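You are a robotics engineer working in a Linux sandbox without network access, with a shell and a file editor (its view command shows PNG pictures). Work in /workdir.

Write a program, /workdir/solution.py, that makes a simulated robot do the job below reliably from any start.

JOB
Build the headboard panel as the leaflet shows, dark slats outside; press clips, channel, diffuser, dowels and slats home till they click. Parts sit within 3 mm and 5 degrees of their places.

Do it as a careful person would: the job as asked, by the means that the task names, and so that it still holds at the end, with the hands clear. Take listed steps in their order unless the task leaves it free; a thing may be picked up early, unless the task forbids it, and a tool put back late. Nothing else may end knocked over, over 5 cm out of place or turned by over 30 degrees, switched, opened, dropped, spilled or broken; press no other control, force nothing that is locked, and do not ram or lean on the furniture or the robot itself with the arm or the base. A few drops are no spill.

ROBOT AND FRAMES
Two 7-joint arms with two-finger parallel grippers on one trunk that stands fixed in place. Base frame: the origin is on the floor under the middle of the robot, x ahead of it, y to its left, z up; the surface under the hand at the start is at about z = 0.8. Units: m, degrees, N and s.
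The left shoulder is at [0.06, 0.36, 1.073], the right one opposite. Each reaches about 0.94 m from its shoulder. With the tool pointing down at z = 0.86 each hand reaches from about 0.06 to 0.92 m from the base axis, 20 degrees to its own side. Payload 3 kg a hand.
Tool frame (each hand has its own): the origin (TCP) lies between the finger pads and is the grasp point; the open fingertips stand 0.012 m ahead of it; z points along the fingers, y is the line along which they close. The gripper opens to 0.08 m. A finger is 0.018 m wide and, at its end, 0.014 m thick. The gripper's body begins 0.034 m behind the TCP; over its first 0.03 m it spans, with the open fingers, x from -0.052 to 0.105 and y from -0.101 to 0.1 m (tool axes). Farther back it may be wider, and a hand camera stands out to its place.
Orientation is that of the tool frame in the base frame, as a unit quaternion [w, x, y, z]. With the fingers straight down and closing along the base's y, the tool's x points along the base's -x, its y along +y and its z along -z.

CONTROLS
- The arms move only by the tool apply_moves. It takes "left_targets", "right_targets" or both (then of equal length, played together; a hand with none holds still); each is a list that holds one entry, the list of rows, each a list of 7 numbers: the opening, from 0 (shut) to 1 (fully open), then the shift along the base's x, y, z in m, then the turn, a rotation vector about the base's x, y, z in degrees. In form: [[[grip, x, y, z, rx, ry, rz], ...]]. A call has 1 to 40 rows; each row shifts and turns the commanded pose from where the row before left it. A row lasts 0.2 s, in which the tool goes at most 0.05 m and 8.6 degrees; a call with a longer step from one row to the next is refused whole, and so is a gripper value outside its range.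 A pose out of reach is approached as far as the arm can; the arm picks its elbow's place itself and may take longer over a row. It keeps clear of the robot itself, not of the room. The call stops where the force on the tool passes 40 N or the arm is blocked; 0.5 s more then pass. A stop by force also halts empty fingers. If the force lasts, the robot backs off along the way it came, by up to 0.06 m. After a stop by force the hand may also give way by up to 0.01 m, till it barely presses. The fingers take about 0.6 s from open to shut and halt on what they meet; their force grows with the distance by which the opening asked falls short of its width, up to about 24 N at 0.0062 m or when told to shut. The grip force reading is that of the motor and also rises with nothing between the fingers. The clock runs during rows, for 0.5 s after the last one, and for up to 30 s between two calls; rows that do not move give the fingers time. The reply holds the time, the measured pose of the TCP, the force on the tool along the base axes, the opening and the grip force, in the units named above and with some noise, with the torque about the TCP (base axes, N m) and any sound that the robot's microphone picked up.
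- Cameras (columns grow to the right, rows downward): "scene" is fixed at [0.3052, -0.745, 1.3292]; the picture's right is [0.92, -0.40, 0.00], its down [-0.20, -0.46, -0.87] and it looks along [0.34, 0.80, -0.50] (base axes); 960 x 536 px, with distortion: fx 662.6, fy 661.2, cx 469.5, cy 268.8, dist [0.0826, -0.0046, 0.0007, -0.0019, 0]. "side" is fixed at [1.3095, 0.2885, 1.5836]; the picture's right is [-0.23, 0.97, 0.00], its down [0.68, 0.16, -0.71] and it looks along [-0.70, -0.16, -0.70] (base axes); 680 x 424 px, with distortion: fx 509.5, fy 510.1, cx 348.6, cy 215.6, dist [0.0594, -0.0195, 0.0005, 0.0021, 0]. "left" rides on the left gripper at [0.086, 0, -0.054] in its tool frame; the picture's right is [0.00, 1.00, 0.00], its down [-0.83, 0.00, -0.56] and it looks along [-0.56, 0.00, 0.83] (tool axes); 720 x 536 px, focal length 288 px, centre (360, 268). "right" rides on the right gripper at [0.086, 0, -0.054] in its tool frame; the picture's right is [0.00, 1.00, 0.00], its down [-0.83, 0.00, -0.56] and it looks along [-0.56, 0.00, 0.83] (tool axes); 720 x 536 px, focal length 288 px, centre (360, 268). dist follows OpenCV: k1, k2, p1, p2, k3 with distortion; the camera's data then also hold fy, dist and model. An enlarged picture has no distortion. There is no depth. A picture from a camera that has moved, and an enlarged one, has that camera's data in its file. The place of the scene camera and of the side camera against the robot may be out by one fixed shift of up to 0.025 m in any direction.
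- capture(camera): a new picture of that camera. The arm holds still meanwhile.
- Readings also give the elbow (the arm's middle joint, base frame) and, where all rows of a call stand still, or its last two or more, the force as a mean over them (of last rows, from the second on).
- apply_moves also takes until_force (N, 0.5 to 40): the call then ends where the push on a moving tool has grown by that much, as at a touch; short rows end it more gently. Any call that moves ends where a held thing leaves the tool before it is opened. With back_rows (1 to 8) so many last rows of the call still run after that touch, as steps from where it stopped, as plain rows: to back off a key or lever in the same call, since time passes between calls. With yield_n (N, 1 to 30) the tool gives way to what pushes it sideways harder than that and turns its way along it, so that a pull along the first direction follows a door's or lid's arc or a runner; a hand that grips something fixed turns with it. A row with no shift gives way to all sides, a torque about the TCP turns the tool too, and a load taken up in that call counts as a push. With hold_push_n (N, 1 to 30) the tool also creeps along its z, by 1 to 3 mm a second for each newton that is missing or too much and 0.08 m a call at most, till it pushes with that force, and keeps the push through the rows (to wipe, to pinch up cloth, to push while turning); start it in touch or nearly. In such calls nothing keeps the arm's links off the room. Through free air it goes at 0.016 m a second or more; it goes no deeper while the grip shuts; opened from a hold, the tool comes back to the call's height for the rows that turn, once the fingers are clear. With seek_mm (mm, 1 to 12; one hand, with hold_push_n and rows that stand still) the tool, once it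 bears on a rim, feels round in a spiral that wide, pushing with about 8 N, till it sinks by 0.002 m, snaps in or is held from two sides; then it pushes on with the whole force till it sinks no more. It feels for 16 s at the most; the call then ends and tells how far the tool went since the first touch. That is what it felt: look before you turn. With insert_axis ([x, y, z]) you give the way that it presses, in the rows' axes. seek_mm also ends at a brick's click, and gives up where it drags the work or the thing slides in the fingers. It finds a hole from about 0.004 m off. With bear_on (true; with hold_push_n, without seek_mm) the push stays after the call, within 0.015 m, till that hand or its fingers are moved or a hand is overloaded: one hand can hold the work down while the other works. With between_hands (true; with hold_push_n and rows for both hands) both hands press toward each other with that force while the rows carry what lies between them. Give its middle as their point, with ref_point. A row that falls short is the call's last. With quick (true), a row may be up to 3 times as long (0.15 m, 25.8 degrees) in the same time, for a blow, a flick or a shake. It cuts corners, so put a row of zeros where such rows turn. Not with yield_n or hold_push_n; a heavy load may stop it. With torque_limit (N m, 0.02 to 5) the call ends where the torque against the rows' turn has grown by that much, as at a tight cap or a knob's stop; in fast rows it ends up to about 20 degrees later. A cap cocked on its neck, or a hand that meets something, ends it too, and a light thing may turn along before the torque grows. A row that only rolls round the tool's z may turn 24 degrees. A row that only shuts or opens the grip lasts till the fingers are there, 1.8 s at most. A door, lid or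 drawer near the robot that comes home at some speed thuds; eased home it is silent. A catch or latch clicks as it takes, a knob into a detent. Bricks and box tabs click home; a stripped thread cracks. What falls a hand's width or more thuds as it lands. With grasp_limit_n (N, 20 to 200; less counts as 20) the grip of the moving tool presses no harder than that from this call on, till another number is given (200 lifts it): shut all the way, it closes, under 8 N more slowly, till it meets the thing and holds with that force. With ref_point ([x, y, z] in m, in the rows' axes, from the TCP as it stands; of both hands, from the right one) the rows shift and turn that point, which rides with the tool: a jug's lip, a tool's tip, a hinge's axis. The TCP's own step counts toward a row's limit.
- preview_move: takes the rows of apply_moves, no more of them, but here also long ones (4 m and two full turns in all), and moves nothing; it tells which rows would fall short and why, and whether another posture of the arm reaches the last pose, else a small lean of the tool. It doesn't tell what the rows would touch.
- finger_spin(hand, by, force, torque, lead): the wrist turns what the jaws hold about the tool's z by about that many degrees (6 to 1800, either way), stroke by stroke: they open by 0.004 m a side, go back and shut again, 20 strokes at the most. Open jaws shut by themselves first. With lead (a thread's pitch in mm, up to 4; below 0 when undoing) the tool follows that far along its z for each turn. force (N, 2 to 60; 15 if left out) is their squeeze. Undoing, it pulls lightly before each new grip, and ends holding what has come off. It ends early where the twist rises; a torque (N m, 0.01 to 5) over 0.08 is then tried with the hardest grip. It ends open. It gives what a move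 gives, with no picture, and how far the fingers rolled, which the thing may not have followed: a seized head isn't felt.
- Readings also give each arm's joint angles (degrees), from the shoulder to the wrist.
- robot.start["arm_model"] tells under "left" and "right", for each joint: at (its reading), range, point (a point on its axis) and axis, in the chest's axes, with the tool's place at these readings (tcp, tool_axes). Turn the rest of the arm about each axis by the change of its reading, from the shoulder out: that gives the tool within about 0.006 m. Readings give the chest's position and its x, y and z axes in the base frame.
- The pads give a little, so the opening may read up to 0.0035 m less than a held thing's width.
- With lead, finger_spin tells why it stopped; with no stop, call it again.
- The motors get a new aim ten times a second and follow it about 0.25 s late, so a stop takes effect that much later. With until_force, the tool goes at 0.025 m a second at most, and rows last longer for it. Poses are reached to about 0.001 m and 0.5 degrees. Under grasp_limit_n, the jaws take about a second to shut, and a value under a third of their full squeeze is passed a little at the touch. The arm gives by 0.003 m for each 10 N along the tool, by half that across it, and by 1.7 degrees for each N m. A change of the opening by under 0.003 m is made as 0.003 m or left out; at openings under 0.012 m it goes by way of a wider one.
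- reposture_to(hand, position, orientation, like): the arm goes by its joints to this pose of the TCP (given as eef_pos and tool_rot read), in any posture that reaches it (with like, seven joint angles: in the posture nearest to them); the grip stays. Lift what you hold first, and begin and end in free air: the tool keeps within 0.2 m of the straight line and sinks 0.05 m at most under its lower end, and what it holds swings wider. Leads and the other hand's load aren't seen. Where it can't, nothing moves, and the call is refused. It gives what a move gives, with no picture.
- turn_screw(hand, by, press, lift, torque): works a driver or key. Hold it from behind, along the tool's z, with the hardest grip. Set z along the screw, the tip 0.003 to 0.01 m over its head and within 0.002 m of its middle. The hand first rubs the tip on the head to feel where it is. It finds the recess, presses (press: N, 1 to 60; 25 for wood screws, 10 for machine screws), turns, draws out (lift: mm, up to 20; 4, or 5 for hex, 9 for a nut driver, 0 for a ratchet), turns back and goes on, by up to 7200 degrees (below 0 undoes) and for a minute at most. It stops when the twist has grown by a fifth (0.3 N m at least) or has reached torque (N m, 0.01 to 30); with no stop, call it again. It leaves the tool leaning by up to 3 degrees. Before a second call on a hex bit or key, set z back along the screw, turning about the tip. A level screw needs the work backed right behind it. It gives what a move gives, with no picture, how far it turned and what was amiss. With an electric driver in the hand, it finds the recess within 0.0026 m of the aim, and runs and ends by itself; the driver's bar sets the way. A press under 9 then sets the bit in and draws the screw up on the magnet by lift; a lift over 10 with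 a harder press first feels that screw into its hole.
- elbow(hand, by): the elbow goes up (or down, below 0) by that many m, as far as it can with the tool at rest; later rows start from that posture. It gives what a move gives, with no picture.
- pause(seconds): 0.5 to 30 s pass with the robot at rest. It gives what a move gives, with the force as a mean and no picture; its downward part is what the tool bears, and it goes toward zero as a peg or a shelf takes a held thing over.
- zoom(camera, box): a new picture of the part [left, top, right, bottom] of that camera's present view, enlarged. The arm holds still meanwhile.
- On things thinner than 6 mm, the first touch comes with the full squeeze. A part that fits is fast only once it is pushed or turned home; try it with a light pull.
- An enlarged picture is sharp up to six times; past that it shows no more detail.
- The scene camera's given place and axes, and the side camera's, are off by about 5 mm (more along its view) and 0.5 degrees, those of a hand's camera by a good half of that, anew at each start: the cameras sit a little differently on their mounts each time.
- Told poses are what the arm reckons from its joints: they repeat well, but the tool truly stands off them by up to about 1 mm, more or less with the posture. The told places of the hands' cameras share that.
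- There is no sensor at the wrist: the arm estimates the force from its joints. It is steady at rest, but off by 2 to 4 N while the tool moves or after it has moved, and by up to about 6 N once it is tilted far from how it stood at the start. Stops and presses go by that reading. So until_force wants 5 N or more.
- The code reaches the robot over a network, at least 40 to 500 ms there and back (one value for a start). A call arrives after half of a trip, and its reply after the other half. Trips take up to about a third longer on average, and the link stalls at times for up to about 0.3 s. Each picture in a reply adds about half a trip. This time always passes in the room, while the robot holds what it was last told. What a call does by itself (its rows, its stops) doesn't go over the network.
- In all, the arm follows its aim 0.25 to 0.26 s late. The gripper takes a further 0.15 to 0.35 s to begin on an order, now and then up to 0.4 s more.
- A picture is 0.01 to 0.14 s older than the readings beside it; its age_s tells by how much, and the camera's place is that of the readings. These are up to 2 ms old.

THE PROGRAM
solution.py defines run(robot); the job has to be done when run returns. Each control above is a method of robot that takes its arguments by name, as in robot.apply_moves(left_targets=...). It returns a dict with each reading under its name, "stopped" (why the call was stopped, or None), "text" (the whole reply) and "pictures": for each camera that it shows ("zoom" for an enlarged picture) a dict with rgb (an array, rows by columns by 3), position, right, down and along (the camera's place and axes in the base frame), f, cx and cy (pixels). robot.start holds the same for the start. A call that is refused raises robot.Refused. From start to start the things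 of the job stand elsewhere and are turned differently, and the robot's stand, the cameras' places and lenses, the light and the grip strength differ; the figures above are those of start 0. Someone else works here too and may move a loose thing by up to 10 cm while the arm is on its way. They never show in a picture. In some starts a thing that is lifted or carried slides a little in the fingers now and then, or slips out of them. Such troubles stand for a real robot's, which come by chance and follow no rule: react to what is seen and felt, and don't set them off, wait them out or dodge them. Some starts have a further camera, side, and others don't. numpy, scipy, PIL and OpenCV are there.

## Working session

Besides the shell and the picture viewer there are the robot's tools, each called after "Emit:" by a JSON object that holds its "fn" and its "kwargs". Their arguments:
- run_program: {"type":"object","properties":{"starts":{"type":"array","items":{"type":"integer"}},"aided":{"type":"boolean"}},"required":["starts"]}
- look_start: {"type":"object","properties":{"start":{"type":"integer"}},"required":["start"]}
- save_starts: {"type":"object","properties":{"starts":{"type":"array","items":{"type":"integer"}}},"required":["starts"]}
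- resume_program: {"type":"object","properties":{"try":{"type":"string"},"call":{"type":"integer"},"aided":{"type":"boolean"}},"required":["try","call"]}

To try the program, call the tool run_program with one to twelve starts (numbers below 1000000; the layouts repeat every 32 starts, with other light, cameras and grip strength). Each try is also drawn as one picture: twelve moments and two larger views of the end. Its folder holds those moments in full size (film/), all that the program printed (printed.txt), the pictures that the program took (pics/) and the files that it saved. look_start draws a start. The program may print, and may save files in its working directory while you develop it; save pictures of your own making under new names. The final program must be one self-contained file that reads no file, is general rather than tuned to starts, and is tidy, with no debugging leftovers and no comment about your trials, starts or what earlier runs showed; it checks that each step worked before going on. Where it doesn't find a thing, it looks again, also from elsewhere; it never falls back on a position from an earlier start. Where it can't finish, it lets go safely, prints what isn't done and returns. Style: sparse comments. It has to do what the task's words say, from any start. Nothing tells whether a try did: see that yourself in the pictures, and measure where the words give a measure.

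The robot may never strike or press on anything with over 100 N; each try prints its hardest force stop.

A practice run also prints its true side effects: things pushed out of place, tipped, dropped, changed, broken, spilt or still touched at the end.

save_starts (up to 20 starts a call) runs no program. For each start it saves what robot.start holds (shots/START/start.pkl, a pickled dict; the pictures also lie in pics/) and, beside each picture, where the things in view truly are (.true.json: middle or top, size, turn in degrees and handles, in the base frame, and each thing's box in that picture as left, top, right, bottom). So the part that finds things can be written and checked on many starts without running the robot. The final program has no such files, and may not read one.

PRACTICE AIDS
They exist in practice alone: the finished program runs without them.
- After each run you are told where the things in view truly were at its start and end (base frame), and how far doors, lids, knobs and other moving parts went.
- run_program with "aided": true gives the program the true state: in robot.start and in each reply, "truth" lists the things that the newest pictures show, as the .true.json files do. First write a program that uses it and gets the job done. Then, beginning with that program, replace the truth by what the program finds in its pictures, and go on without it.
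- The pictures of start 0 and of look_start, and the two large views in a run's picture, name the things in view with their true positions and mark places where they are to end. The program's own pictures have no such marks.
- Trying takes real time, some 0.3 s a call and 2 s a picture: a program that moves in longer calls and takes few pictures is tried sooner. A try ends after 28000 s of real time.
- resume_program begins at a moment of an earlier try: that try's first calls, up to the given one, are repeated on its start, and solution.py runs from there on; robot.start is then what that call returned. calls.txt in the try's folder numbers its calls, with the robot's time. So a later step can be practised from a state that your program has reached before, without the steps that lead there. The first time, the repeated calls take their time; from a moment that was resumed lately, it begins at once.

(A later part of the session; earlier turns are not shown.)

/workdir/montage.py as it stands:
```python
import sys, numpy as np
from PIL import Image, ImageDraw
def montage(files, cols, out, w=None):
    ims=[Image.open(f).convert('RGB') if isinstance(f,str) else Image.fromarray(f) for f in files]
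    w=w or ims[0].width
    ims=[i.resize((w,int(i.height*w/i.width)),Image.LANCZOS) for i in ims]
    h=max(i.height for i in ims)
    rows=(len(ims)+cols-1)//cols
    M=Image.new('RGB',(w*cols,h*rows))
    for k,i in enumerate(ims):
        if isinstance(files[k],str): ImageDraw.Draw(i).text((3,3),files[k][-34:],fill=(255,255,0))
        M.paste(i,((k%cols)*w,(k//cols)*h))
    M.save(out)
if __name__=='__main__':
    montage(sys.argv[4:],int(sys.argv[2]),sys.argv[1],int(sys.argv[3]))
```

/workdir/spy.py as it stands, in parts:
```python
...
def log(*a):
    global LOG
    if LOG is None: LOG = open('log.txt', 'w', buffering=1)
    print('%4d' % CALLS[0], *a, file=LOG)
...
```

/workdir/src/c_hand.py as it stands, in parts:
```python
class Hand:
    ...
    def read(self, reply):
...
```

```bash
cd /workdir && sed -n 290,540p src/h_job.py; cat spy.py rv.py build.sh ed.py
```

```text
        return quality > 0.5

    def beside(self, hand, tool, height, side=1):
        """A pose near this one from which the camera sees past the fingers and their load."""
        aside = side * tool.R[:, 1] * np.sign(tool.R[:, 1] @ (self.board.p - tool.p + 0.05 * (hand.shoulder - tool.p)))
        return hand.within_reach(tool.moved(0.04 * aside + UP * (self.board.p[2] + SAFE + height - tool.p[2])))

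    def install(self, hand, homes):
        """Puts the load into one of the homes and returns that home, or None if it has to be gripped anew."""
        load, fitting = hand.load, FITTINGS[hand.load.shape]
        home = None
        for attempt in range(4):
            ways = self.ways(hand, [home] if home else homes)
            if not ways:
                return None
            home, part = ways[0]
            self.carry(hand, self.over(hand, hand.aim), self.beside(hand, hand.board @ part @ load.pose.inv(), 0, (-1) ** attempt))
            view = hand.look()
            self.check_load(hand, view if load.shape.size[0] > 0.1 else None)
            if not self.track_board(hand, view) and attempt < 2 or not self.ways(hand, [home]):
                continue
            goal = hand.board @ part @ load.pose.inv()
            if load.shape is BAR:
                goal.p[2] = hand.board.p[2] + RIM + TIP
            self.tried, self.felt_home = (hand, home), False
            if self.insert(hand, goal, fitting):
                return home
            height = (hand.pose.p[2] - goal.p[2]) / MM
            freed = hand.feel(hand.aim.moved(UP * max(fitting.free + 6 - height, 6) * MM), force=9)
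            if height > fitting.free + 3:
                raise Trouble("something is in the way of the " + load.shape.name)
            if not freed:
                self.let_go(hand, 0.006)
                return home
        return None

    def ways(self, hand, homes):
        load = hand.load
        ways = ways_home(hand, load.shape, load.pose, homes, self.built(hand.board))
        shared = [home for home, _ in ways_home(self.partner(hand), load.shape, load.pose, homes, [])]
        return sorted(ways, key=lambda way: way[0] in shared) if load.shape.rod else ways

    def insert(self, hand, goal, fitting):
        """Lowers the load into place, presses it home and lets go; tells whether it went in."""
        shape = hand.load.shape
        height = lambda: (hand.pose.p[2] - goal.p[2]) / MM
        inward = unit((hand.shoulder - goal.p) * [1, 1, 0]) * MM
        hover = goal.moved(UP * (fitting.free + 3) * MM + 0.2 * inward)
        self.carry(hand, Pose(hover.p * [1, 1, 0] + UP * hand.aim.p[2], hover.R))
        if hand.feel(hover):
            hand.settle(hover)
        rel = lambda tag: log("  ", tag, (hand.pose.p - goal.p) / MM, "F", hand.force, "w %.1f" % (hand.width / MM), "snaps", hand.snaps, (hand.stopped or "")[:60])  # DEV
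        rel("hover")  # DEV
        snaps = hand.snaps
        hand.feel(hand.aim.moved(-UP * (height() + 1.5) * MM), 2 * MM, 6)
        rel("touch")  # DEV
        if hand.holds and fitting.entered < height() < fitting.free + 3:
            tip = hand.pose.R @ hand.load.pose.p
            hand.push(7, TWIST if shape.rod else CIRCLE, ref_point=tip.tolist())
            rel("dither")  # DEV
        if hand.holds and fitting.entered < height() < fitting.free + 3:
            hand.push(10, seek_mm=3)
            rel("seek")  # DEV
        if not hand.holds:
            raise Trouble("the %s has slipped out" % shape.name)
        if height() > fitting.entered:
            return False
        last, drift = 0, 0.11 if shape.rod else 0.06
        for force in {BAR: (), RAIL: (8,), DOWEL: (13, 18)}.get(shape, (14, 20, 26)):
            if hand.snaps > snaps or height() < -2:
                break
            hand.push(force, np.r_[np.tile([*(inward * drift * (force - last) / 3), 0, 0, 0], (3, 1)), np.zeros((4, 6))])
            last = force
            rel("push %d" % force)  # DEV
        self.felt_home = hand.snaps > snaps or not fitting.clicks and height() < 1.6
        self.let_go(hand, 0.006)
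        return True

    def offset(self, hand, shape, home, side):
        """Looks at a part in its home; returns how far it is off (mm, in the board's axes), or None."""
        place = hand.board @ home.p
        yaw = hand.yaw if abs(wrap(hand.yaw - home.yaw, 180)) < 20 or shape.size[0] < 0.1 else home.yaw
        hand.grip = max(hand.grip, 0.6)
        hand.go(self.over(hand, hand.aim), self.beside(hand, downward(place, yaw), 0.02, side))
        view = hand.look()
        self.placed.append(Thing(shape, home))
        self.track_board(hand, view)
        self.placed.pop()
        pose, worth = refine_placed(shape, hand.board @ home, view, self.built(hand.board))
        found = hand.board.inv() @ pose
        gaps = np.array([found @ end - home @ end for end in (vec(shape.size[0] / 2, 0, 0) * s for s in (-1, 1))]) / MM
        log("placed", shape.name, "gaps", gaps.ravel(), "worth %.2f" % worth, "felt", self.felt_home)  # DEV
        return abs(gaps).max(0) if worth > 0.45 else None

    def press(self, hand, shape, home, step):
        """Presses on the middle of the part with shut fingertips, ever harder till it clicks."""
        point = home.p * [1, 1, 0] + vec(0, 0.05 * hand.side * (shape is RAIL), Thing(shape, home).top + TIP)
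        tool = hand.board @ downward(point, -90 * hand.side if shape is RAIL else 0)
        hand.grip = 0.0
        hand.go(self.over(hand, hand.aim), self.over(hand, tool))
        hand.feel(tool.moved(-UP * 2 * MM), force=6)
        row, snaps = [0, *(step * (0.15 * hand.inward - UP)), 0, 0, 0], hand.snaps
        for _ in range(int(9 * MM / step) + 1 if FITTINGS[shape].clicks else 1):
            free = hand.play([row] * 3 + hand.still(1))
            log("   top", (hand.pose.p - tool.p) / MM, hand.force, hand.snaps, (hand.stopped or "")[:70])  # DEV
            if not free or hand.snaps > snaps:
                break
        self.felt_home |= hand.snaps > snaps
        hand.go(self.over(hand, tool), step=0.015)

    def secure(self, hand, shape, home, homes):
        """Makes sure that the part is home, pressing it again if need be, and ticks that home off."""
        self.tried, clicks = (hand, home), FITTINGS[shape].clicks
        for step in (1.5 * MM, 3 * MM, 5 * MM, None):
            gaps = self.offset(hand, shape, home, 1)
            if gaps is None or gaps[:2].max() > 2.8:
                gaps = self.offset(hand, shape, home, -1)
            if gaps is None and self.felt_home:
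                break
            if gaps is None or gaps[:2].max() > 2.8 or gaps[2] > 2.2 and (step is None or shape is BAR):
                self.tried = None
                raise Trouble("the %s does not sit in its place" % shape.name)
            if gaps[2] <= 2.2 and (self.felt_home or not clicks or step is None):
                break
            self.press(hand, shape, home, step)
        if clicks and not self.felt_home:
            print("One %s is in its place and was pressed hard, but no click was heard." % shape.name)
        self.placed.append(Thing(shape, home))
        self.wanted[shape] -= 1
        self.tried = None
        homes.remove(home)

    def advance(self, shape, homes):
        """Fits one part, or at least brings one to a better place."""
        things = [t for t in self.loose if t.shape is shape]
        for thing, home in product(things, homes):
            if is_over(self.board.inv() @ thing.pose, home, shape):
                hand = min(self.hands, key=lambda h: h.stretch(downward(thing.pose.p)))
                self.park(self.partner(hand))
                self.loose.remove(thing)
                self.felt_home = False
                return self.secure(hand, shape, home, homes)
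        plan = self.choose(things, homes)
        if plan is None:
            raise Trouble("no %s is found that can be gripped" % shape.name)
        promise, hand, thing, grip, _ = plan
        self.inspect(hand, thing, grip)
        plan = self.choose([thing], homes, [hand])
        if plan is None or plan[0] < promise - 4:
            return
        _, _, _, grip, direct = plan
        log("plan", hand.name, shape.name, "direct" if direct else "move", "score %.1f margin %.1f opening %.1f" % (plan[0], grip.margin / MM, grip.opening / MM), show(self.board.inv() @ grip.tool @ Pose([0, 0, 0], DOWN)))  # DEV
        self.pick(hand, thing, grip)
        if direct and shape.rod and not stands(thing):
            direct = self.hand_over(hand)
            hand = self.partner(hand) if direct else hand
        home = self.install(hand, homes) if direct else None
        if home is None:
            self.set_down(hand, homes)
        else:
            self.secure(hand, shape, home, homes)

    def recover(self, homes):
        """Empties both hands and draws them back."""
        for hand in sorted(self.hands, key=lambda h: h.holds):
            for _ in range(3):
                try:
                    hand.wait()
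                    hand.aim = hand.pose
                    if hand.pose.R[2, 2] > -0.75:
                        hand.go(hand.aim.moved(-hand.aim.R[:, 2] * 0.05), step=0.02)
                        hand.repose(downward(hand.aim.p + [0, hand.side * 0.05, 0]))
                    if hand.holds and hand.load:
                        self.set_down(hand, homes)
                    hand.load = None
                    hand.go(self.over(hand, hand.aim), step=0.015)
                    self.park(hand)
                    break
                except (Trouble, self.robot.Refused) as trouble:
                    log("recover:", trouble)  # DEV
                    continue

    def complete(self, shape, homes):
        """Fills the homes; after a setback it looks everything over again."""
        stale, effort, setbacks = False, 0, 0
        while homes:
            count = len(homes)
            try:
                if self.tried:
                    self.secure(self.tried[0], shape, self.tried[1], homes)
                elif stale:
                    self.survey(wide=setbacks > 1 and not any(t.shape is shape for t in self.loose))
                    stale = False
                else:
                    self.advance(shape, homes)
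            except (Trouble, self.robot.Refused) as trouble:
                log("TROUBLE", trouble)  # DEV
                give_up()  # DEV
                stale, setbacks = True, setbacks + 1
                if setbacks > 8:
                    raise
                self.recover(homes)
            effort, setbacks = (effort + 1, setbacks) if len(homes) == count else (0, 0)
            if effort > 30:
                raise Trouble("the %s cannot be brought home" % shape.name)


def can_pass(held):
    return -17 * MM < held.p[0] < -8.5 * MM and 3 * MM < held.p[2] < 12 * MM and abs(held.R[2, 0]) < 0.12


def is_over(pose, home, shape):
    """Whether the part has entered this home."""
    gap = (pose.p - home.p) / MM
    return (np.linalg.norm(gap[:2]) < 2.5 and gap[2] < FITTINGS[shape].entered and abs(pose.R[:, 0] @ home.R[:, 0]) > 0.995
            and (shape.rod or pose.R[2, 2] > 0.9))


FINGERTIPS = Shape("fingertips", (18, 38, 23))
TWIST = np.outer((8, 8, -8, -8, -8, -8, 8, 8, 0), (0, 0, 0, 0, 0, 1))
CIRCLE = np.pad(np.diff(np.r_[[[0, 0, 0]], circle(8)[0], [[1, 0, 0], [0, 0, 0]]], axis=0) * 0.9 * MM, ((0, 0), (0, 3)))


def run(robot):
    robot = Spy(robot)  # DEV
    job = Job(robot)
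    try:
        if not restore(job):  # DEV
          job.prepare()  # DEV2
        for shape, homes in STEPS:
            homes = [h for h in homes if not any(np.allclose(t.pose.p, h.p) for t in job.placed)]  # DEV
            if homes:  # DEV
              job.complete(shape, list(homes))  # DEV2
        for hand in job.hands:
            job.park(hand)
        print("The panel is assembled.")
    except (Trouble, robot.Refused) as trouble:
        job.recover([])
        missing = ", ".join("%d x %s" % (job.wanted[shape], shape.name) for shape, _ in STEPS if job.wanted[shape])
        print("Stopped, because %s. Not fitted: %s." % (trouble, missing))


import pickle, os, time, traceback, glob
np.set_printoptions(suppress=True, precision=1, linewidth=200)
LOG = None
CALLS = [0]
META = []
def log(*a):
    global LOG
    if LOG is None: LOG = open('log.txt', 'w', buffering=1)
    print('%4d' % CALLS[0], *a, file=LOG)
def show(p): return '%s yaw %.1f rv %s' % (np.round(p.p * 1e3, 1), p.yaw, np.round(rotvec(rz(-p.yaw) @ p.R)[:2], 1))
def seen(h, v):
    with open('views.pkl', 'ab') as f:
        pickle.dump(dict(call=CALLS[0], hand=h.name, f=v.f, cx=v.centre[0] + .5, cy=v.centre[1] + .5, tp=v.tool.p, tR=v.tool.R, op=v.opening, mp=h.mount.p, mR=h.mount.R, neutral=h.neutral,
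                         board=None if h.board is None else (h.board.p, h.board.R), load=None if h.load is None else (h.load.shape.name, h.load.pose.p, h.load.pose.R)), f)
class Spy:
    def __init__(s, robot):
        s.r = robot; s.Refused = robot.Refused; s.start = robot.start; s.f = open('trace.txt', 'w', buffering=1)
        if 'arm_model' not in s.start: s.start['arm_model'] = pickle.load(open('/workdir/shots/2/start.pkl', 'rb'))['arm_model']
    def __getattr__(s, n):
        def call(**k):
            try: r = getattr(s.r, n)(**k)
            except s.Refused as e:
                print(CALLS[0], n, 'REFUSED', e, file=s.f); raise
            CALLS[0] += 1
            if n not in ('capture', 'zoom'):
                h = k.get('hand') or ('left' if 'left_targets' in k else 'right')
                who = '/'.join(f.name for f in traceback.extract_stack()[-5:-1])
                extra = [l for l in r['text'].split('\n') if not l.startswith(('left', 'right', 'chest', 'clock', 'stops so'))]
                print(CALLS[0], 't%.0f cpu%.0f' % (r['clock'], time.process_time()), who, h[0], np.array(r[h + '_eef_pos']) * 1e3, 'F', np.array(r[h + '_wrist_force']), 'w%.1f' % (r[h + '_gripper_width'] * 1e3),
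                      np.round(r[h + '_joint angles'], 2 if 'settle' in who else 0).tolist(), {a: b for a, b in k.items() if a in ('until_force', 'hold_push_n', 'seek_mm')} or '', extra or '', file=s.f)
            return r
        return call
NAMES = {s.name: s for s in (RACK, RAIL, PALE, DARK, BAR, DIFFUSER, CHANNEL, DOWEL, CLIP)}
def _t(ts): return [(t.shape.name, t.pose.p, t.pose.R, t.worth) for t in ts]
_advance = Job.advance
def advance(job, shape, homes):
    pickle.dump(dict(call=CALLS[0], loose=_t(job.loose), placed=_t(job.placed), wanted={s.name: n for s, n in job.wanted.items()}, board=(job.board.p, job.board.R),
                     hands=[(h.mount.p, h.mount.R, h.board.p, h.board.R, h.neutral, h.grip, h.aim.p, h.aim.R) for h in job.hands]), open('state_%04d.pkl' % CALLS[0], 'wb'))
    log('--- advance', shape.name, len(homes), 'cpu %.0f' % time.process_time())
    return _advance(job, shape, homes)
Job.advance = advance
def load_state(job, f):
    S = pickle.load(open(f, 'rb')); T = lambda l: [Thing(NAMES[n], Pose(p, R), w) for n, p, R, w in l]
    job.loose, job.placed, job.wanted, job.board = T(S['loose']), T(S['placed']), {NAMES[n]: c for n, c in S['wanted'].items()}, Pose(*S['board'])
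    for h, c in zip(job.hands, S['hands']):
        h.mount, h.board, h.neutral, h.grip, h.aim = Pose(*c[:2]), Pose(*c[2:4]), c[4], c[5], Pose(*c[6:])
    return S
def restore(job):
    if job.robot.start['clock'] < .5: return False
    CALLS[0] = load_state(job, open('/workdir/resume.txt').read().strip())['call']
    return True
TROUBLES = [0]
def give_up(limit=14):
    TROUBLES[0] += 1
    if TROUBLES[0] >= limit: raise Trouble('DEV LIMIT')
from dev import *
from PIL import Image
def rundir(r):
    return r if '/' in r else sorted(glob.glob('/workdir/runs/*'+r))[-1]
def metas(r):
    out=[]
    with open(rundir(r)+'/views.pkl','rb') as f:
        while True:
            try: out.append(pickle.load(f))
            except EOFError: break
    fs=sorted((f for f in glob.glob(rundir(r)+'/pics/*.png') if not os.path.basename(f).startswith('000_')),key=lambda f:int(os.path.basename(f).split('_')[0]))
    for d,f in zip(out[::-1],fs[::-1]): d['file']=f
    return out
def getview(r,d,off=0):
    d=dict(d); d['rgb']=np.array(Image.open(d['file']).convert('RGB'))
    v=unpack(d); v.neutral=d['neutral']; v.call=d['call']
    v.board=None if d['board'] is None else Pose(*d['board'])
    v.load=None if d['load'] is None else Thing(NAMES[d['load'][0]],Pose(*d['load'][1:]))
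    return v
def views(r,a,b=None,off=0):
    return [getview(r,d,off) for d in metas(r) if a<=d['call']<=(b or a)]
def save(ims,cols=2,name='m.png',w=720):
    ims=[cv2.resize(i,(w,int(w*i.shape[0]/i.shape[1])),interpolation=cv2.INTER_AREA) for i in ims]
    while len(ims)%cols: ims.append(ims[0]*0)
    Image.fromarray(np.vstack([np.hstack(ims[i:i+cols]) for i in range(0,len(ims),cols)])).save('/workdir/'+name)
def logpose(r,call,word='inspect'):
    line=[l for l in open(rundir(r)+'/log.txt') if l.startswith('%4d %s'%(call,word))][0]
    p=vec(*map(float,line.split('[')[1].split(']')[0].split()))*MM; yaw=float(line.split('yaw')[1].split()[0]); rv_=[float(x) for x in line.split('[')[2].split(']')[0].split()]
    return Pose(p,rz(yaw)@turn(rv_+[0]))
class FakeRobot:
    Refused=KeyError
    def __init__(s): s.start=pickle.load(open('/workdir/shots/2/start.pkl','rb'))
def offjob(r,call):
    job=Job(FakeRobot()); load_state(job,rundir(r)+'/state_%04d.pkl'%call)
    for h in job.hands: h.pose=h.aim
    return job
def openhomes(job,shape):
    return [h for s,hs in STEPS if s is shape for h in hs if not any(np.allclose(t.pose.p,h.p) for t in job.placed)]
#!/bin/bash
# build.sh: dev build (with spy.py); build.sh final: strips the DEV lines
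cd /workdir
if [ "$1" = final ]; then cat src/[a-y]_*.py | sed -E 's/^( +)  ([^ ].*)  # DEV2$/\1\2/' | grep -v '# DEV$' > solution.py
else cat src/[a-y]_*.py spy.py "$@" > solution.py; fi
python3 -m py_compile solution.py
def sub(f,a,b):
    f='/workdir/src/'+f+'.py' if '.' not in f else f
    s=open(f).read(); assert s.count(a)==1,(f,a,s.count(a)); open(f,'w').write(s.replace(a,b))
```

```bash
cd /workdir && awk '$1>=285 && $1<=330' runs/021_start96/log.txt | cut -c1-220; echo; awk '$1>=296 && $1<=322' runs/021_start96/trace.txt | cut -c1-260; ls runs/021_start96
```

```text
 287    hover [ 0.1 -0.2 20.9] F [ 0.1 -0.3 -0.7] w 17.0 snaps 2 
 288    touch [ 0.3 -0.5  0.3] F [-0.6 -0.7  1.6] w 17.0 snaps 2 stopped in row 12 (right hand): the force on the tool change
 289    push 14 [ 0.5 -0.4 -0.1] F [-2.4 -2.8 13.6] w 17.0 snaps 2 
 290    push 20 [ 0.6 -0.4 -0.2] F [-2.9 -2.4 20. ] w 17.0 snaps 2 
 291    push 26 [ 0.4 -0.6 -1.3] F [-3.9 -3.  25.2] w 17.0 snaps 3 
 296 board right [-0.  -0.6 -0.3] yaw 0.05 q 0.51
 296 placed channel gaps [ 0.3  0.2 -1.2  0.3  0.  -0.1] worth 0.85 felt True
 296 --- advance diode bar 1 cpu 59
 301 inspect right diode bar [   0.6 -239.5  -14.6] yaw 174.1 rv [ 0. -0.] moved 0.6 worth 0.93 last 0.96
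 301 plan right diode bar direct score 12.0 margin 5.0 opening 22.0 [ -14.3 -237.9   -3.2] yaw -5.9 rv [-0.  0.]
 304 picked right diode bar width 11.2 of 12.0 off [ 0.1 -0.   0.4]
 308 held right diode bar [-14.9   0.   11.7] -> [-14.5  -0.   11.6] turn [-0.1  0.2  0. ] worth 0.89
 308 board right [ 0.4  0.5 -0. ] yaw 0.00 q 0.61
 311    hover [-0.2  0.   7.5] F [ 2.4 -0.5  0.4] w 11.2 snaps 3 
 312    touch [-0.1  0.   0. ] F [1.1 2.1 2.9] w 11.2 snaps 3 
 318 board right [-0.2  0.3  0.9] yaw 0.08 q 0.35
 318 placed diode bar gaps [-0.5  0.9  5.  -0.5  1.1  2.1] worth 0.84 felt True
 318 TROUBLE the diode bar does not sit in its place

297 t640 cpu59 advance/inspect/set_opening/play r [690.4  10.6 905.5] F [-1.3  0.  -1.2] w70.0 [22.0, 43.0, 11.0, 80.0, -9.0, 58.0, 35.0]  
298 t642 cpu59 advance/inspect/go/play r [ 700.8 -235.3  975.6] F [ 1.8  0.7 -2. ] w70.0 [5.0, 24.0, 7.0, 101.0, -4.0, 56.0, 19.0]  
300 t645 cpu59 advance/inspect/go/play r [ 675.4 -187.3  885.6] F [ 0.4  0.9 -1.3] w70.0 [9.0, 29.0, 7.0, 107.0, -5.0, 45.0, 25.0]  
302 t649 cpu60 advance/pick/go/play r [ 675.5 -187.3  885.7] F [ 0.2  0.9 -1.3] w22.1 [9.0, 29.0, 7.0, 107.0, -5.0, 45.0, 25.0]  
303 t654 cpu60 advance/pick/feel/play r [ 676.1 -187.8  825. ] F [-1.   0.7  0.2] w22.1 [10.0, 36.0, 6.0, 106.0, -6.0, 38.0, 26.0] {'until_force': 7} 
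304 t656 cpu60 advance/pick/set_opening/play r [ 676.1 -187.7  824.8] F [-1.1  0.8  0.2] w11.2 [10.0, 36.0, 6.0, 106.0, -6.0, 38.0, 26.0]  
305 t658 cpu60 advance/pick/feel/play r [ 675.9 -187.2  841.2] F [-1.9 -0.9 -0.6] w11.2 [10.0, 34.0, 7.0, 107.0, -6.0, 40.0, 26.0] {'until_force': 12} 
306 t660 cpu60 pick/carry/go/play r [ 675.8 -187.1  885.8] F [ 1.   1.  -1.3] w11.2 [9.0, 29.0, 7.0, 107.0, -5.0, 45.0, 25.0]  
307 t663 cpu60 install/carry/go/play r [675.7  10.1 885.9] F [ 0.2 -1.1 -1.7] w11.2 [23.0, 42.0, 10.0, 84.0, -8.0, 54.0, 35.0]  
309 t666 cpu61 insert/carry/go/play r [676.5  49.6 886.1] F [ 1.  -1.9 -0.1] w11.2 [27.0, 47.0, 10.0, 77.0, -9.0, 57.0, 38.0]  
310 t668 cpu61 install/insert/feel/play r [676.5  50.3 866. ] F [ 2.7 -0.3  0.2] w11.2 [27.0, 48.0, 10.0, 77.0, -9.0, 56.0, 38.0] {'until_force': 7} 
311 t669 cpu61 install/insert/settle/play r [676.3  50.4 865.9] F [ 2.4 -0.5  0.4] w11.2 [26.9, 48.3, 9.4, 76.8, -8.8, 55.6, 38.3] {'until_force': 9} 
312 t671 cpu61 install/insert/feel/play r [676.4  50.4 858.4] F [1.1 2.1 2.9] w11.2 [27.0, 49.0, 9.0, 77.0, -9.0, 55.0, 38.0] {'until_force': 6} 
313 t674 cpu61 insert/let_go/set_opening/play r [676.5  49.8 856.1] F [1.1 2.5 0.1] w16.7 [27.0, 49.0, 9.0, 77.0, -9.0, 55.0, 38.0]  
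314 t675 cpu61 insert/let_go/go/play r [676.1  50.3 882.4] F [ -1.5  -0.1 -11.9] w16.7 [27.0, 47.0, 10.0, 76.0, -8.0, 58.0, 38.0]  
315 t677 cpu61 insert/let_go/go/play r [676.2  50.2 885.6] F [ -1.8   0.7 -12.1] w16.7 [26.0, 47.0, 10.0, 77.0, -8.0, 58.0, 38.0] {'until_force': 8} 
316 t680 cpu61 secure/offset/go/play r [691.4  10.4 909.2] F [-1.8  0.4 -0.2] w47.6 [23.0, 43.0, 10.0, 80.0, -8.0, 58.0, 34.0]  
317 t682 cpu61 secure/offset/go/play r [690.6  11.1 905.9] F [-1.3 -0.3  0.3] w47.6 [23.0, 43.0, 9.0, 80.0, -8.0, 58.0, 34.0] {'until_force': 8} 
319 t684 cpu61 run/complete/recover/wait r [690.6  11.  905.9] F [-1.2 -0.3  0.5] w47.6 [23.0, 43.0, 9.0, 80.0, -8.0, 58.0, 34.0]  
320 t686 cpu61 complete/recover/go/play r [690.6  11.  905.9] F [-1.4 -0.3  0.4] w47.6 [23.0, 43.0, 9.0, 80.0, -8.0, 58.0, 34.0]  
321 t690 cpu61 recover/park/go/play r [ 450.5 -430.4 1059.1] F [-1.2  0.7  0.1] w47.6 [-3.0, -26.0, -7.0, 147.0, -3.0, 59.0, -7.0]  
322 t691 cpu61 run/complete/recover/wait r [ 450.6 -430.4 1059.1] F [-1.1  0.6 -0.2] w47.6 [-3.0, -26.0, -7.0, 147.0, -3.0, 59.0, -7.0]  
calls.txt
film
film.png
log.txt
pics
printed.txt
solution.py
state_0074.pkl
state_0118.pkl
state_0144.pkl
state_0160.pkl
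state_0187.pkl
state_0217.pkl
state_0237.pkl
state_0265.pkl
state_0296.pkl
state_0351.pkl
state_0396.pkl
state_0440.pkl
state_0485.pkl
state_0530.pkl
state_0574.pkl
state_0618.pkl
state_0664.pkl
trace.txt
views.pkl
```

```bash
cd /workdir && awk '$1>=287 && $1<=295' runs/021_start96/trace.txt | cut -c1-200; echo; grep -h "let_go/go" runs/02*/trace.txt | awk -F'F \\[' '{print $2}' | awk -F']' '{print $1}' | awk '{print int($3)}' | sort -n | uniq -c; echo; for r in runs/02*; do grep -A3 "held .* diode bar" $r/log.txt | grep touch | cut -c1-120; grep "placed diode" $r/log.txt; done
```

```text
287 t616 cpu59 install/insert/settle/play r [675.5  50.2 868.9] F [ 0.1 -0.3 -0.7] w17.0 [25.6, 47.9, 11.1, 77.3, -10.3, 55.4, 38.7] {'until_force': 9} 
288 t620 cpu59 install/insert/feel/play r [675.7  49.9 848.3] F [-0.6 -0.7  1.6] w17.0 [26.0, 50.0, 11.0, 77.0, -11.0, 54.0, 39.0] {'until_force': 6} ["stopped in row 12 (right hand): the force on the
289 t622 cpu59 install/insert/push/play r [675.9  50.  847.9] F [-2.4 -2.8 13.6] w17.0 [26.0, 50.0, 11.0, 78.0, -11.0, 53.0, 39.0] {'hold_push_n': 14} 
290 t625 cpu59 install/insert/push/play r [676.   50.  847.8] F [-2.9 -2.4 20. ] w17.0 [26.0, 50.0, 11.0, 78.0, -11.0, 53.0, 39.0] {'hold_push_n': 20} 
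291 t627 cpu59 install/insert/push/play r [675.8  49.8 846.7] F [-3.9 -3.  25.2] w17.0 [26.0, 50.0, 11.0, 78.0, -11.0, 53.0, 39.0] {'hold_push_n': 26} ['heard: snap']
292 t630 cpu59 insert/let_go/set_opening/play r [675.8  49.8 846.8] F [-0.4 -0.7  1.9] w23.1 [26.0, 50.0, 11.0, 78.0, -11.0, 52.0, 39.0]  
293 t632 cpu59 insert/let_go/go/play r [673.9  48.6 871.6] F [ 0.5 -0.7 -1. ] w23.1 [26.0, 47.0, 11.0, 78.0, -10.0, 55.0, 39.0]  
294 t634 cpu59 insert/let_go/go/play r [674.5  50.2 885.9] F [ 0.3 -0.1 -2.6] w23.1 [26.0, 46.0, 11.0, 78.0, -10.0, 56.0, 39.0] {'until_force': 8} 
295 t636 cpu59 secure/offset/go/play r [690.2  10.7 905.3] F [-1.9  0.2 -1.5] w47.9 [22.0, 43.0, 11.0, 80.0, -9.0, 58.0, 35.0]  

      1 -12
      1 -11
      1 -3
     32 -2
     87 -1
    204 0
     20 1
      3 2

 344    touch [-0.4 -0.1 -0.4] F [-0.1  0.2  0.7] w 11.2 snaps 3 stopped in row 5 (right hand): the force on the tool ch
 348 placed diode bar gaps [ 0.1  0.9 -0.3  0.1 -0.1  0.2] worth 0.84 felt True
 245    touch [0.3 0.3 0.2] F [-1.1 -1.   4.5] w 11.2 snaps 3 
 249 placed diode bar gaps [0.4 0.9 0.2 0.4 0.5 0.5] worth 0.83 felt True
 271    touch [-0.5 -0.5 -0. ] F [0.7 0.6 2.9] w 11.5 snaps 3 stopped in row 5 (right hand): the force on the tool chang
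 275 placed diode bar gaps [-0.1  0.3  0.2 -0.1 -0.6  0.1] worth 0.83 felt True
 231    touch [-0.2  0.3 -0.2] F [-1.4  0.8  2.4] w 11.3 snaps 3 
 235 placed diode bar gaps [-0.   0.6 -0.  -0.   0.3  0.2] worth 0.84 felt True
 250    touch [0.3 0.1 0.1] F [-1.1 -0.1  1.4] w 11.1 snaps 3 
 254 placed diode bar gaps [ 0.6 -0.3  0.8  0.6 -0.1 -0.1] worth 0.85 felt True
 319    touch [ 0.2 -0.  -0.1] F [-0.4 -1.   1.8] w 11.2 snaps 3 
 323 placed diode bar gaps [ 0.5  0.4  0.1  0.5  0.3 -0.1] worth 0.81 felt True
 244    touch [ 0.4  0.1 -0.1] F [ 0.1 -0.2 -0.4] w 11.4 snaps 3 stopped in row 5 (right hand): the force on the tool ch
 248 placed diode bar gaps [ 0.4 -0.5 -0.4  0.4 -0.3 -0. ] worth 0.84 felt True
 218    touch [ 0.3 -0.3 -0.2] F [ 0.5 -0.2  0.2] w 11.5 snaps 3 stopped in row 5 (right hand): the force on the tool ch
 222 placed diode bar gaps [ 0.6  0.1  0.2  0.6  0.2 -0.1] worth 0.82 felt True
 234    touch [ 0.1  0.1 -0.1] F [-0.4  0.4  2.1] w 11.4 snaps 3 
 238 placed diode bar gaps [ 0.6 -0.6 -0.8  0.6 -0.6  0. ] worth 0.85 felt True
 312    touch [-0.1  0.   0. ] F [1.1 2.1 2.9] w 11.2 snaps 3 
 318 placed diode bar gaps [-0.5  0.9  5.  -0.5  1.1  2.1] worth 0.84 felt True
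```

```bash
cd /workdir && cat > slides.py <<'E'
import re,glob,sys,numpy as np
for r in sorted(glob.glob('runs/0[12]*')):
    try: L=open(r+'/log.txt').read().split('\n')
    except: continue
    for l in L:
        m=re.match(r'\s*(\d+) held (\w+) ([a-z ]+) \[(.*?)\] -> \[(.*?)\] turn \[(.*?)\] worth (.*)',l)
        if m:
            a,b,t=(np.array(m[k].split(),float) for k in (4,5,6))
            if np.linalg.norm(a-b)>2.2 or np.linalg.norm(t)>6: print(r[5:],m[1],m[3],np.round(b-a,1),t,m[7])
E
python3 slides.py; grep -c . runs/02*/log.txt; grep -h TROUBLE runs/02*/log.txt | cut -c6- | sort | uniq -c | sort -rn
```

```text
016_start2 87 rail [ 0.  -0.1  3.1] [ 0.1 -0.5  0.1] 0.63
017_start11 305 channel [-1.8  0.2  1.9] [-0.1 -4.3  0.2] 0.84
019_start12 445 dowel [-6.7  0.   4. ] [ 0.  -5.5 -0.1] 0.77
019_start2 234 diode bar [ 0.6  0.  -2.7] [-0.   0.5 -0. ] 0.90
019_start3 250 diode bar [ 0.5  0.1 -2.8] [ 0.1  0.3 -0.1] 0.90
019_start7 222 diode bar [ 0.6 -0.  -2.7] [-0.   0.3  0. ] 0.90
019_start7 289 diode bar [ 0.6 -0.  -2.8] [-0.   0.3 -0. ] 0.90
019_start9 264 diode bar [ 0.4 -0.  -2.3] [-0.   0.4  0.1] 0.90
019_start9 331 diode bar [ 0.6  0.  -2.2] [ 0.   0.6 -0. ] 0.88
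020_start64 393 dowel [-6.8  0.   4. ] [ 0.  -6.6 -0. ] 0.75
020_start64 442 dowel [-7.7  0.   5.6] [ 0.  -7.5 -0. ] 0.73
020_start64 463 dowel [-6.3  0.   4.2] [ 0.  -5.8 -0. ] 0.74
020_start64 530 dowel [-6.   0.   4.4] [-0.  -5.6  0.1] 0.74
020_start64 550 dowel [-7.1 -0.   5.1] [ 0.  -6.7 -0. ] 0.73
020_start64 570 dowel [-7.3  0.   5.5] [-0. -7.  0.] 0.75
020_start64 590 dowel [-6.9  0.   4.9] [ 0.  -6.6 -0. ] 0.74
020_start64 610 dowel [-7.7  0.   5.9] [ 0.  -6.8 -0.1] 0.76
020_start64 630 dowel [-7.7  0.   5.7] [-0.  -7.2  0. ] 0.75
020_start64 650 dowel [-8.1  0.   5.6] [ 0.  -7.6 -0. ] 0.74
020_start64 717 dowel [-4.7 -0.   3.8] [-0.  -4.5  0.1] 0.74
020_start64 737 dowel [-8.3  0.   5.7] [ 0.  -7.7 -0.2] 0.74
020_start64 801 dowel [-4.1 -0.2  4.6] [  0.  -19.5  -0.1] 0.63
020_start64 821 dowel [-7.7  0.   5.7] [-0.  -7.4  0. ] 0.76
020_start64 842 dowel [ 8.  -0.1 -8.1] [ -0.  -13.6   0.2] 0.70
020_start66 292 dowel [-6.2 -0.2  4.4] [-0.  -5.4  0.2] 0.75
020_start66 353 dowel [-5.1 -0.2  4.1] [-0.  -4.4  0.1] 0.77
020_start66 373 dowel [-3.8 -0.1  3.2] [ 0.  -3.4  0. ] 0.72
020_start66 393 dowel [-6.4 -0.2  4.1] [-0.  -5.2  0.1] 0.75
020_start66 413 dowel [-6.9 -0.2  4.7] [-0.  -5.8  0.1] 0.75
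020_start66 433 dowel [-6.3 -0.2  4.4] [-0.  -5.4  0.1] 0.74
020_start66 453 dowel [-6.3 -0.2  4.4] [-0.  -5.4  0.1] 0.74
020_start66 525 dowel [-6.1 -0.2  4.2] [-0.  -4.7  0.1] 0.77
020_start66 545 dowel [-6.9 -0.2  4.5] [-0.  -5.2  0.2] 0.77
020_start66 565 dowel [-7.2 -0.2  5.1] [ 0.  -6.2 -0. ] 0.77
020_start66 585 dowel [-7.5 -0.2  5.2] [-0.  -5.7  0.1] 0.77
020_start66 745 dowel [-6.5 -0.2  3.6] [ 0.  -4.7 -0. ] 0.75
020_start66 797 dowel [-8.2 -0.2  5. ] [ 0.  -5.3 -0.1] 0.76
020_start66 817 dowel [-7.2 -0.2  5. ] [ 0.  -5.8 -0. ] 0.76
020_start66 837 dowel [-4.2 -0.1  3.3] [-0.  -3.7  0. ] 0.74
020_start66 1006 dowel [-2.3  0.2 -0.4] [-0.2 24.2  0. ] 0.86
020_start66 1125 dowel [-8.1 -0.2  5.1] [-0.  -6.2  0.1] 0.78
020_start66 1145 dowel [-6.8 -0.2  4.8] [-0.  -5.4  0.1] 0.76
020_start66 1165 dowel [-4.8 -0.1  3.8] [-0.  -4.3  0. ] 0.76
020_start66 1185 dowel [-7.  -0.2  4.9] [-0.  -5.8  0.1] 0.77
020_start66 1205 dowel [-0.4  0.   2.2] [0.  3.  0.1] 0.69
020_start71 466 dowel [ 0.5 -0.1  2.3] [-0.   2.9  0.2] 0.74
020_start74 279 dowel [-7.1 -0.1  5. ] [-0.  -6.1  0.1] 0.79
020_start74 395 dowel [-6.4 -0.1  4. ] [ 0.  -5.5 -0. ] 0.76
020_start74 516 dowel [ 1.4 -0.  -2.1] [ 0.  -0.4  0.2] 0.60
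020_start74 532 dowel [ 2.6  0.  -1.9] [-0.   1.2  0. ] 0.88
020_start74 567 dowel [-6.7 -0.1  4. ] [ 0.  -5.5 -0. ] 0.77
020_start74 729 dowel [-6.3 -0.1  4.6] [ 0.  -5.7 -0.1] 0.77
020_start74 858 dowel [-7.8 -0.1  4.9] [ 0.  -6.7 -0.1] 0.76
021_start72 841 dowel [ 3.1 -0.1  0.2] [ 0.1  7.4 -0. ] 0.84
021_start78 235 diffuser [0.5 0.9 8.6] [ 0.1  7.2 -0.6] 0.81
runs/020_start64/log.txt:215
runs/020_start66/log.txt:413
runs/020_start71/log.txt:264
runs/020_start74/log.txt:305
runs/021_start70/log.txt:108
runs/021_start72/log.txt:307
runs/021_start77/log.txt:293
runs/021_start78/log.txt:304
runs/021_start79/log.txt:273
runs/021_start96/log.txt:113
      8 TROUBLE no diode bar is found that can be gripped
      5 TROUBLE the dowel has slipped out
      5 TROUBLE no diffuser is found that can be gripped
      4 TROUBLE the grip on the dowel is not right
      4 TROUBLE the diffuser is not where it was
      2 TROUBLE there is no room to put the dowel down
      2 TROUBLE the right arm was stopped: stopped in row 5 (right hand): the held thing left the tool; the commanded pose is now the measured one
      2 TROUBLE the clip is not where it was
      2 TROUBLE something is in the way of the fingers at the dowel
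      1 TROUBLE the right arm was stopped: stopped in row 9 (right hand): the held thing left the tool; the commanded pose is now the measured one
      1 TROUBLE the right arm was stopped: stopped in row 4 (right hand): the held thing left the tool; the commanded pose is now the measured one
      1 TROUBLE the rail is not where it was
      1 TROUBLE the left arm was stopped: stopped in row 11 (left hand): the held thing left the tool; the commanded pose is now the measured one
      1 TROUBLE the dowel is not where it was
      1 TROUBLE the diode bar does not sit in its place
      1 TROUBLE the channel is not where it was
```

```bash
cd /workdir && grep -n -E "survey|diffuser|TROUBLE" runs/021_start70/log.txt | cut -c1-330 | head -30; cat dev.py sv.py tf.py
```

```text
3:  74 survey [('rack', -115, 280, -13, 0.96), ('rail', -1, -400, -7, 0.94), ('rail', 0, -345, -7, 0.89), ('pale slat', 35, 255, -9, 0.94), ('pale slat', -5, 528, -18, 0.87), ('dark slat', 35, 190, -9, 0.94), ('dark slat', 35, 320, -9, 0.87), ('diode bar', 35, -238, -14, 0.85), ('diffuser', 35, -290, -12, 0.63), ('dowel', -119, 
79: 254 --- advance diffuser 1 cpu 41
80: 259 inspect right diffuser [  35.1 -289.   -12.1] yaw -0.0 rv [ 0. -0.] moved 1.2 worth 0.02 last 0.03
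81: 259 TROUBLE the diffuser is not where it was
82: 292 survey [('rack', -115, 280, -13, 0.96), ('pale slat', 35, 255, -9, 0.94), ('pale slat', -5, 528, -18, 0.87), ('dark slat', 35, 190, -9, 0.93), ('dark slat', 35, 320, -9, 0.87), ('diffuser', 35, -289, -12, 0.77), ('dowel', -119, 428, -13, 0.85), ('dowel', 103, 403, -13, 0.81), ('dowel', -79, 219, -13, 0.81), ('dowel', -14
83: 292 --- advance diffuser 1 cpu 49
84: 296 inspect right diffuser [  35.3 -288.8  -12.1] yaw -0.1 rv [ 0. -0.] moved 0.9 worth 0.08 last 0.14
85: 296 TROUBLE the diffuser is not where it was
86: 329 survey [('rack', -115, 280, -13, 0.96), ('pale slat', 35, 255, -9, 0.93), ('pale slat', -5, 528, -18, 0.87), ('dark slat', 35, 190, -9, 0.93), ('dark slat', 35, 320, -9, 0.87), ('dowel', -119, 428, -13, 0.85), ('dowel', 101, 403, -10, 0.81), ('dowel', -165, 333, -22, 0.81), ('dowel', -146, 76, -13, 0.81), ('dowel', -142,
87: 329 --- advance diffuser 1 cpu 60
88: 329 TROUBLE no diffuser is found that can be gripped
89: 375 survey [('rack', -115, 280, -13, 0.96), ('pale slat', 35, 255, -9, 0.91), ('pale slat', -5, 528, -18, 0.91), ('dark slat', 35, 320, -9, 0.94), ('dark slat', 35, 190, -9, 0.88), ('dowel', -165, 333, -22, 0.86), ('dowel', 103, 403, -13, 0.85), ('dowel', -86, 351, -13, 0.81), ('dowel', -80, 219, -13, 0.8), ('dowel', -142, 1
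90: 375 --- advance diffuser 1 cpu 71
91: 375 TROUBLE no diffuser is found that can be gripped
92: 419 survey [('rack', -115, 280, -13, 0.96), ('pale slat', 35, 255, -9, 0.9), ('pale slat', -5, 528, -18, 0.9), ('dark slat', 35, 320, -9, 0.94), ('dark slat', 35, 190, -9, 0.88), ('dowel', -165, 333, -22, 0.88), ('dowel', 103, 403, -13, 0.85), ('dowel', -79, 219, -13, 0.82), ('dowel', -119, 427, -13, 0.81), ('dowel', -86, 35
93: 419 --- advance diffuser 1 cpu 86
94: 419 TROUBLE no diffuser is found that can be gripped
95: 463 survey [('rack', -115, 280, -13, 0.96), ('pale slat', 35, 255, -9, 0.91), ('pale slat', -5, 528, -18, 0.9), ('dark slat', 35, 320, -9, 0.94), ('dark slat', 35, 190, -9, 0.88), ('diffuser', 35, -289, -12, 0.85), ('dowel', -165, 333, -22, 0.88), ('dowel', 103, 404, -13, 0.83), ('dowel', -79, 219, -13, 0.82), ('dowel', -119
96: 463 --- advance diffuser 1 cpu 96
97: 467 inspect right diffuser [  35.3 -288.8  -12.1] yaw -0.1 rv [-0.  0.] moved 0.9 worth 0.08 last 0.12
98: 467 TROUBLE the diffuser is not where it was
99: 501 survey [('rack', -115, 280, -13, 0.96), ('pale slat', 35, 255, -9, 0.94), ('pale slat', -5, 528, -18, 0.88), ('dark slat', 35, 190, -9, 0.94), ('dark slat', 35, 320, -9, 0.87), ('diffuser', -170, -158, 26, 0.63), ('dowel', -119, 428, -13, 0.85), ('dowel', -79, 219, -13, 0.82), ('dowel', 102, 402, -10, 0.8), ('dowel', -14
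100: 501 --- advance diffuser 1 cpu 106
101: 505 inspect right diffuser [-167.7 -161.8   30.1] yaw 89.9 rv [ 2.4 -1.3] moved 6.4 worth 0.12 last 0.25
102: 505 TROUBLE the diffuser is not where it was
103: 539 survey [('rack', -115, 280, -13, 0.96), ('pale slat', 35, 255, -9, 0.94), ('pale slat', -5, 529, -18, 0.86), ('dark slat', 35, 190, -9, 0.93), ('dark slat', 35, 320, -9, 0.88), ('dowel', -119, 428, -13, 0.84), ('dowel', -79, 219, -13, 0.83), ('dowel', 102, 402, -13, 0.81), ('dowel', -165, 333, -22, 0.79), ('dowel', -147
104: 539 --- advance diffuser 1 cpu 116
105: 539 TROUBLE no diffuser is found that can be gripped
106: 583 survey [('rack', -115, 280, -13, 0.96), ('pale slat', 35, 255, -9, 0.9), ('pale slat', -5, 528, -18, 0.9), ('dark slat', 35, 320, -9, 0.94), ('dark slat', 35, 190, -9, 0.87), ('dowel', -165, 333, -22, 0.88), ('dowel', 103, 403, -13, 0.84), ('dowel', -79, 219, -13, 0.84), ('dowel', -86, 351, -13, 0.8), ('dowel', -142, 12
107: 583 --- advance diffuser 1 cpu 129
import pickle,glob,json,sys
import numpy as np
src=''.join(open(f).read() for f in sorted(glob.glob('/workdir/src/[a-y]_*.py')))
src+=open('/workdir/spy.py').read()
exec(compile(src,'/workdir/solution.py','exec'),globals())
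log=print
from montage import montage
np.set_printoptions(precision=2,suppress=True,linewidth=170)
class H0:
    def __init__(s,w,m,n=0): s.width=w; s.mount=m; s.neutral=n
def unpack(d,mount=None):
    v=View(d,Pose(d['tp'],d['tR']),H0(d['op'],mount or (Pose(d['mp'],d['mR']) if 'mp' in d else Pose(LENS,LENS_AXES)))); v.d=d; return v
def truth(s):
    T={}
    for f in glob.glob(f'/workdir/shots/{s}/pics/*.true.json'):
        for t in json.load(open(f))['things']: T[(t['name'],tuple(t['centre']))]=t
    return list(T.values())
def overlay(v,items,r=1):
    im=v.rgb.copy()
    for sh,p in items:
        P,T=visible_edges(sh,p,v)
        for u in v.project(P)[0]: cv2.circle(im,(int(round(u[0]*4)),int(round(u[1]*4))),r*4+2,(255,0,255),-1,cv2.LINE_AA,2)
    return im
def told_view(png,mount,w=.08):
    from PIL import Image
    j=json.load(open(png[:-3]+'json')); j['rgb']=np.array(Image.open(png).convert('RGB'))
    R=Rotation.from_matrix(np.array([j['right'],j['down'],j['along']]).T@LENS_AXES.T).as_matrix()
    return View(j,Pose(j['position']-R@LENS,R),H0(w,mount))
def show(p): return '%s yaw %.1f rv %s'%(np.round(p.p*1e3,1),p.yaw,np.round(rotvec(rz(-p.yaw)@p.R)[:2],1))
from dev import *
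def load(s):
    d=sorted(glob.glob('/workdir/runs/*_start%d'%s))[0]
    D=pickle.load(open(d+'/D.pkl','rb')); C=pickle.load(open(d+'/calib.pkl','rb'))
    B={'left':Pose(*C[0][2:]),'right':Pose(*C[1][2:])}
    V=[]
    for x in D:
        v=unpack(x); b=B[x['hand']].inv(); v.tool=b@v.tool; v.camera=b@v.camera; V.append(v)
    return V,B
def tr(s,B):
    out=[]
    b=Pose((B['left'].p+B['right'].p)/2)
    for t in truth(s%32):
        out.append((t['name'],vec(*t['centre'])-b.p,t['yaw'],t['size']))
    return out
from sv import *
import time
I=Pose([0,0,0]); SH={'rail':RAIL,'bar':BAR,'light':CHANNEL,'diffuser':DIFFUSER,'dowel':DOWEL,'pale':PALE,'clip':CLIP}
W_={RACK:1,RAIL:2,PALE:2,DARK:2,BAR:1,DIFFUSER:1,DOWEL:8,CHANNEL:1,CLIP:2}
ims=[]
for s in map(int,sys.argv[1:]):
    V,B=load(s); T=[(SH[[k for k in SH if k in x[0].split()][0]],)+x[1:] for x in tr(s,B)]; t=time.time()
    h=len(V)//2
    for W in (V[:h],V[h:]):
        n=mat_tone(W,I)
        for v in W: v.neutral=n
    things=find_loose(V,I,fixtures(),W_); line=''
    for sh in W_:
        g=[x for x in things if x.shape is sh]
        line+='%s %s%s '%(sh.name[:4],'%.2f'%min([x.worth for x in g]+[1]),'' if len(g)==W_[sh] else '(N%d)'%len(g))
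    for sh,p,*_ in T:
        e=min([np.linalg.norm(x.pose.p-p) for x in things if x.shape is sh]+[1])
        if e>.0035: line+='ERR %s %.0f '%(sh.name,e*1e3)
    print(s,line,'%.0fs'%(time.time()-t),flush=True)
    pickle.dump([(t.shape.name,t.pose.p,t.pose.R) for t in things],open('/tmp/all%d.pkl'%s,'wb'))
    for x in things:
        if x.shape is CLIP:
            v=best_views(CLIP,x.pose,V,[])[0]; u=v.project(x.pose.p)[0].astype(int)
            im=cv2.resize(cv2.copyMakeBorder(v.rgb,40,40,40,40,0)[u[1]+5:u[1]+75,u[0]+5:u[0]+75],None,fx=3,fy=3,interpolation=cv2.INTER_CUBIC)
            for q in (v.project(visible_edges(CLIP,x.pose,v)[0])[0]-u+35.5)*3: cv2.circle(im,(int(q[0]),int(q[1])),1,(255,0,255),-1)
            cv2.putText(im,'%.2f up %.2f'%(x.worth,x.pose.R[2,2]),(3,15),0,.5,(255,255,0)); ims.append(im)
montage(ims,8,'/tmp/m%d.png'%s,200)
```

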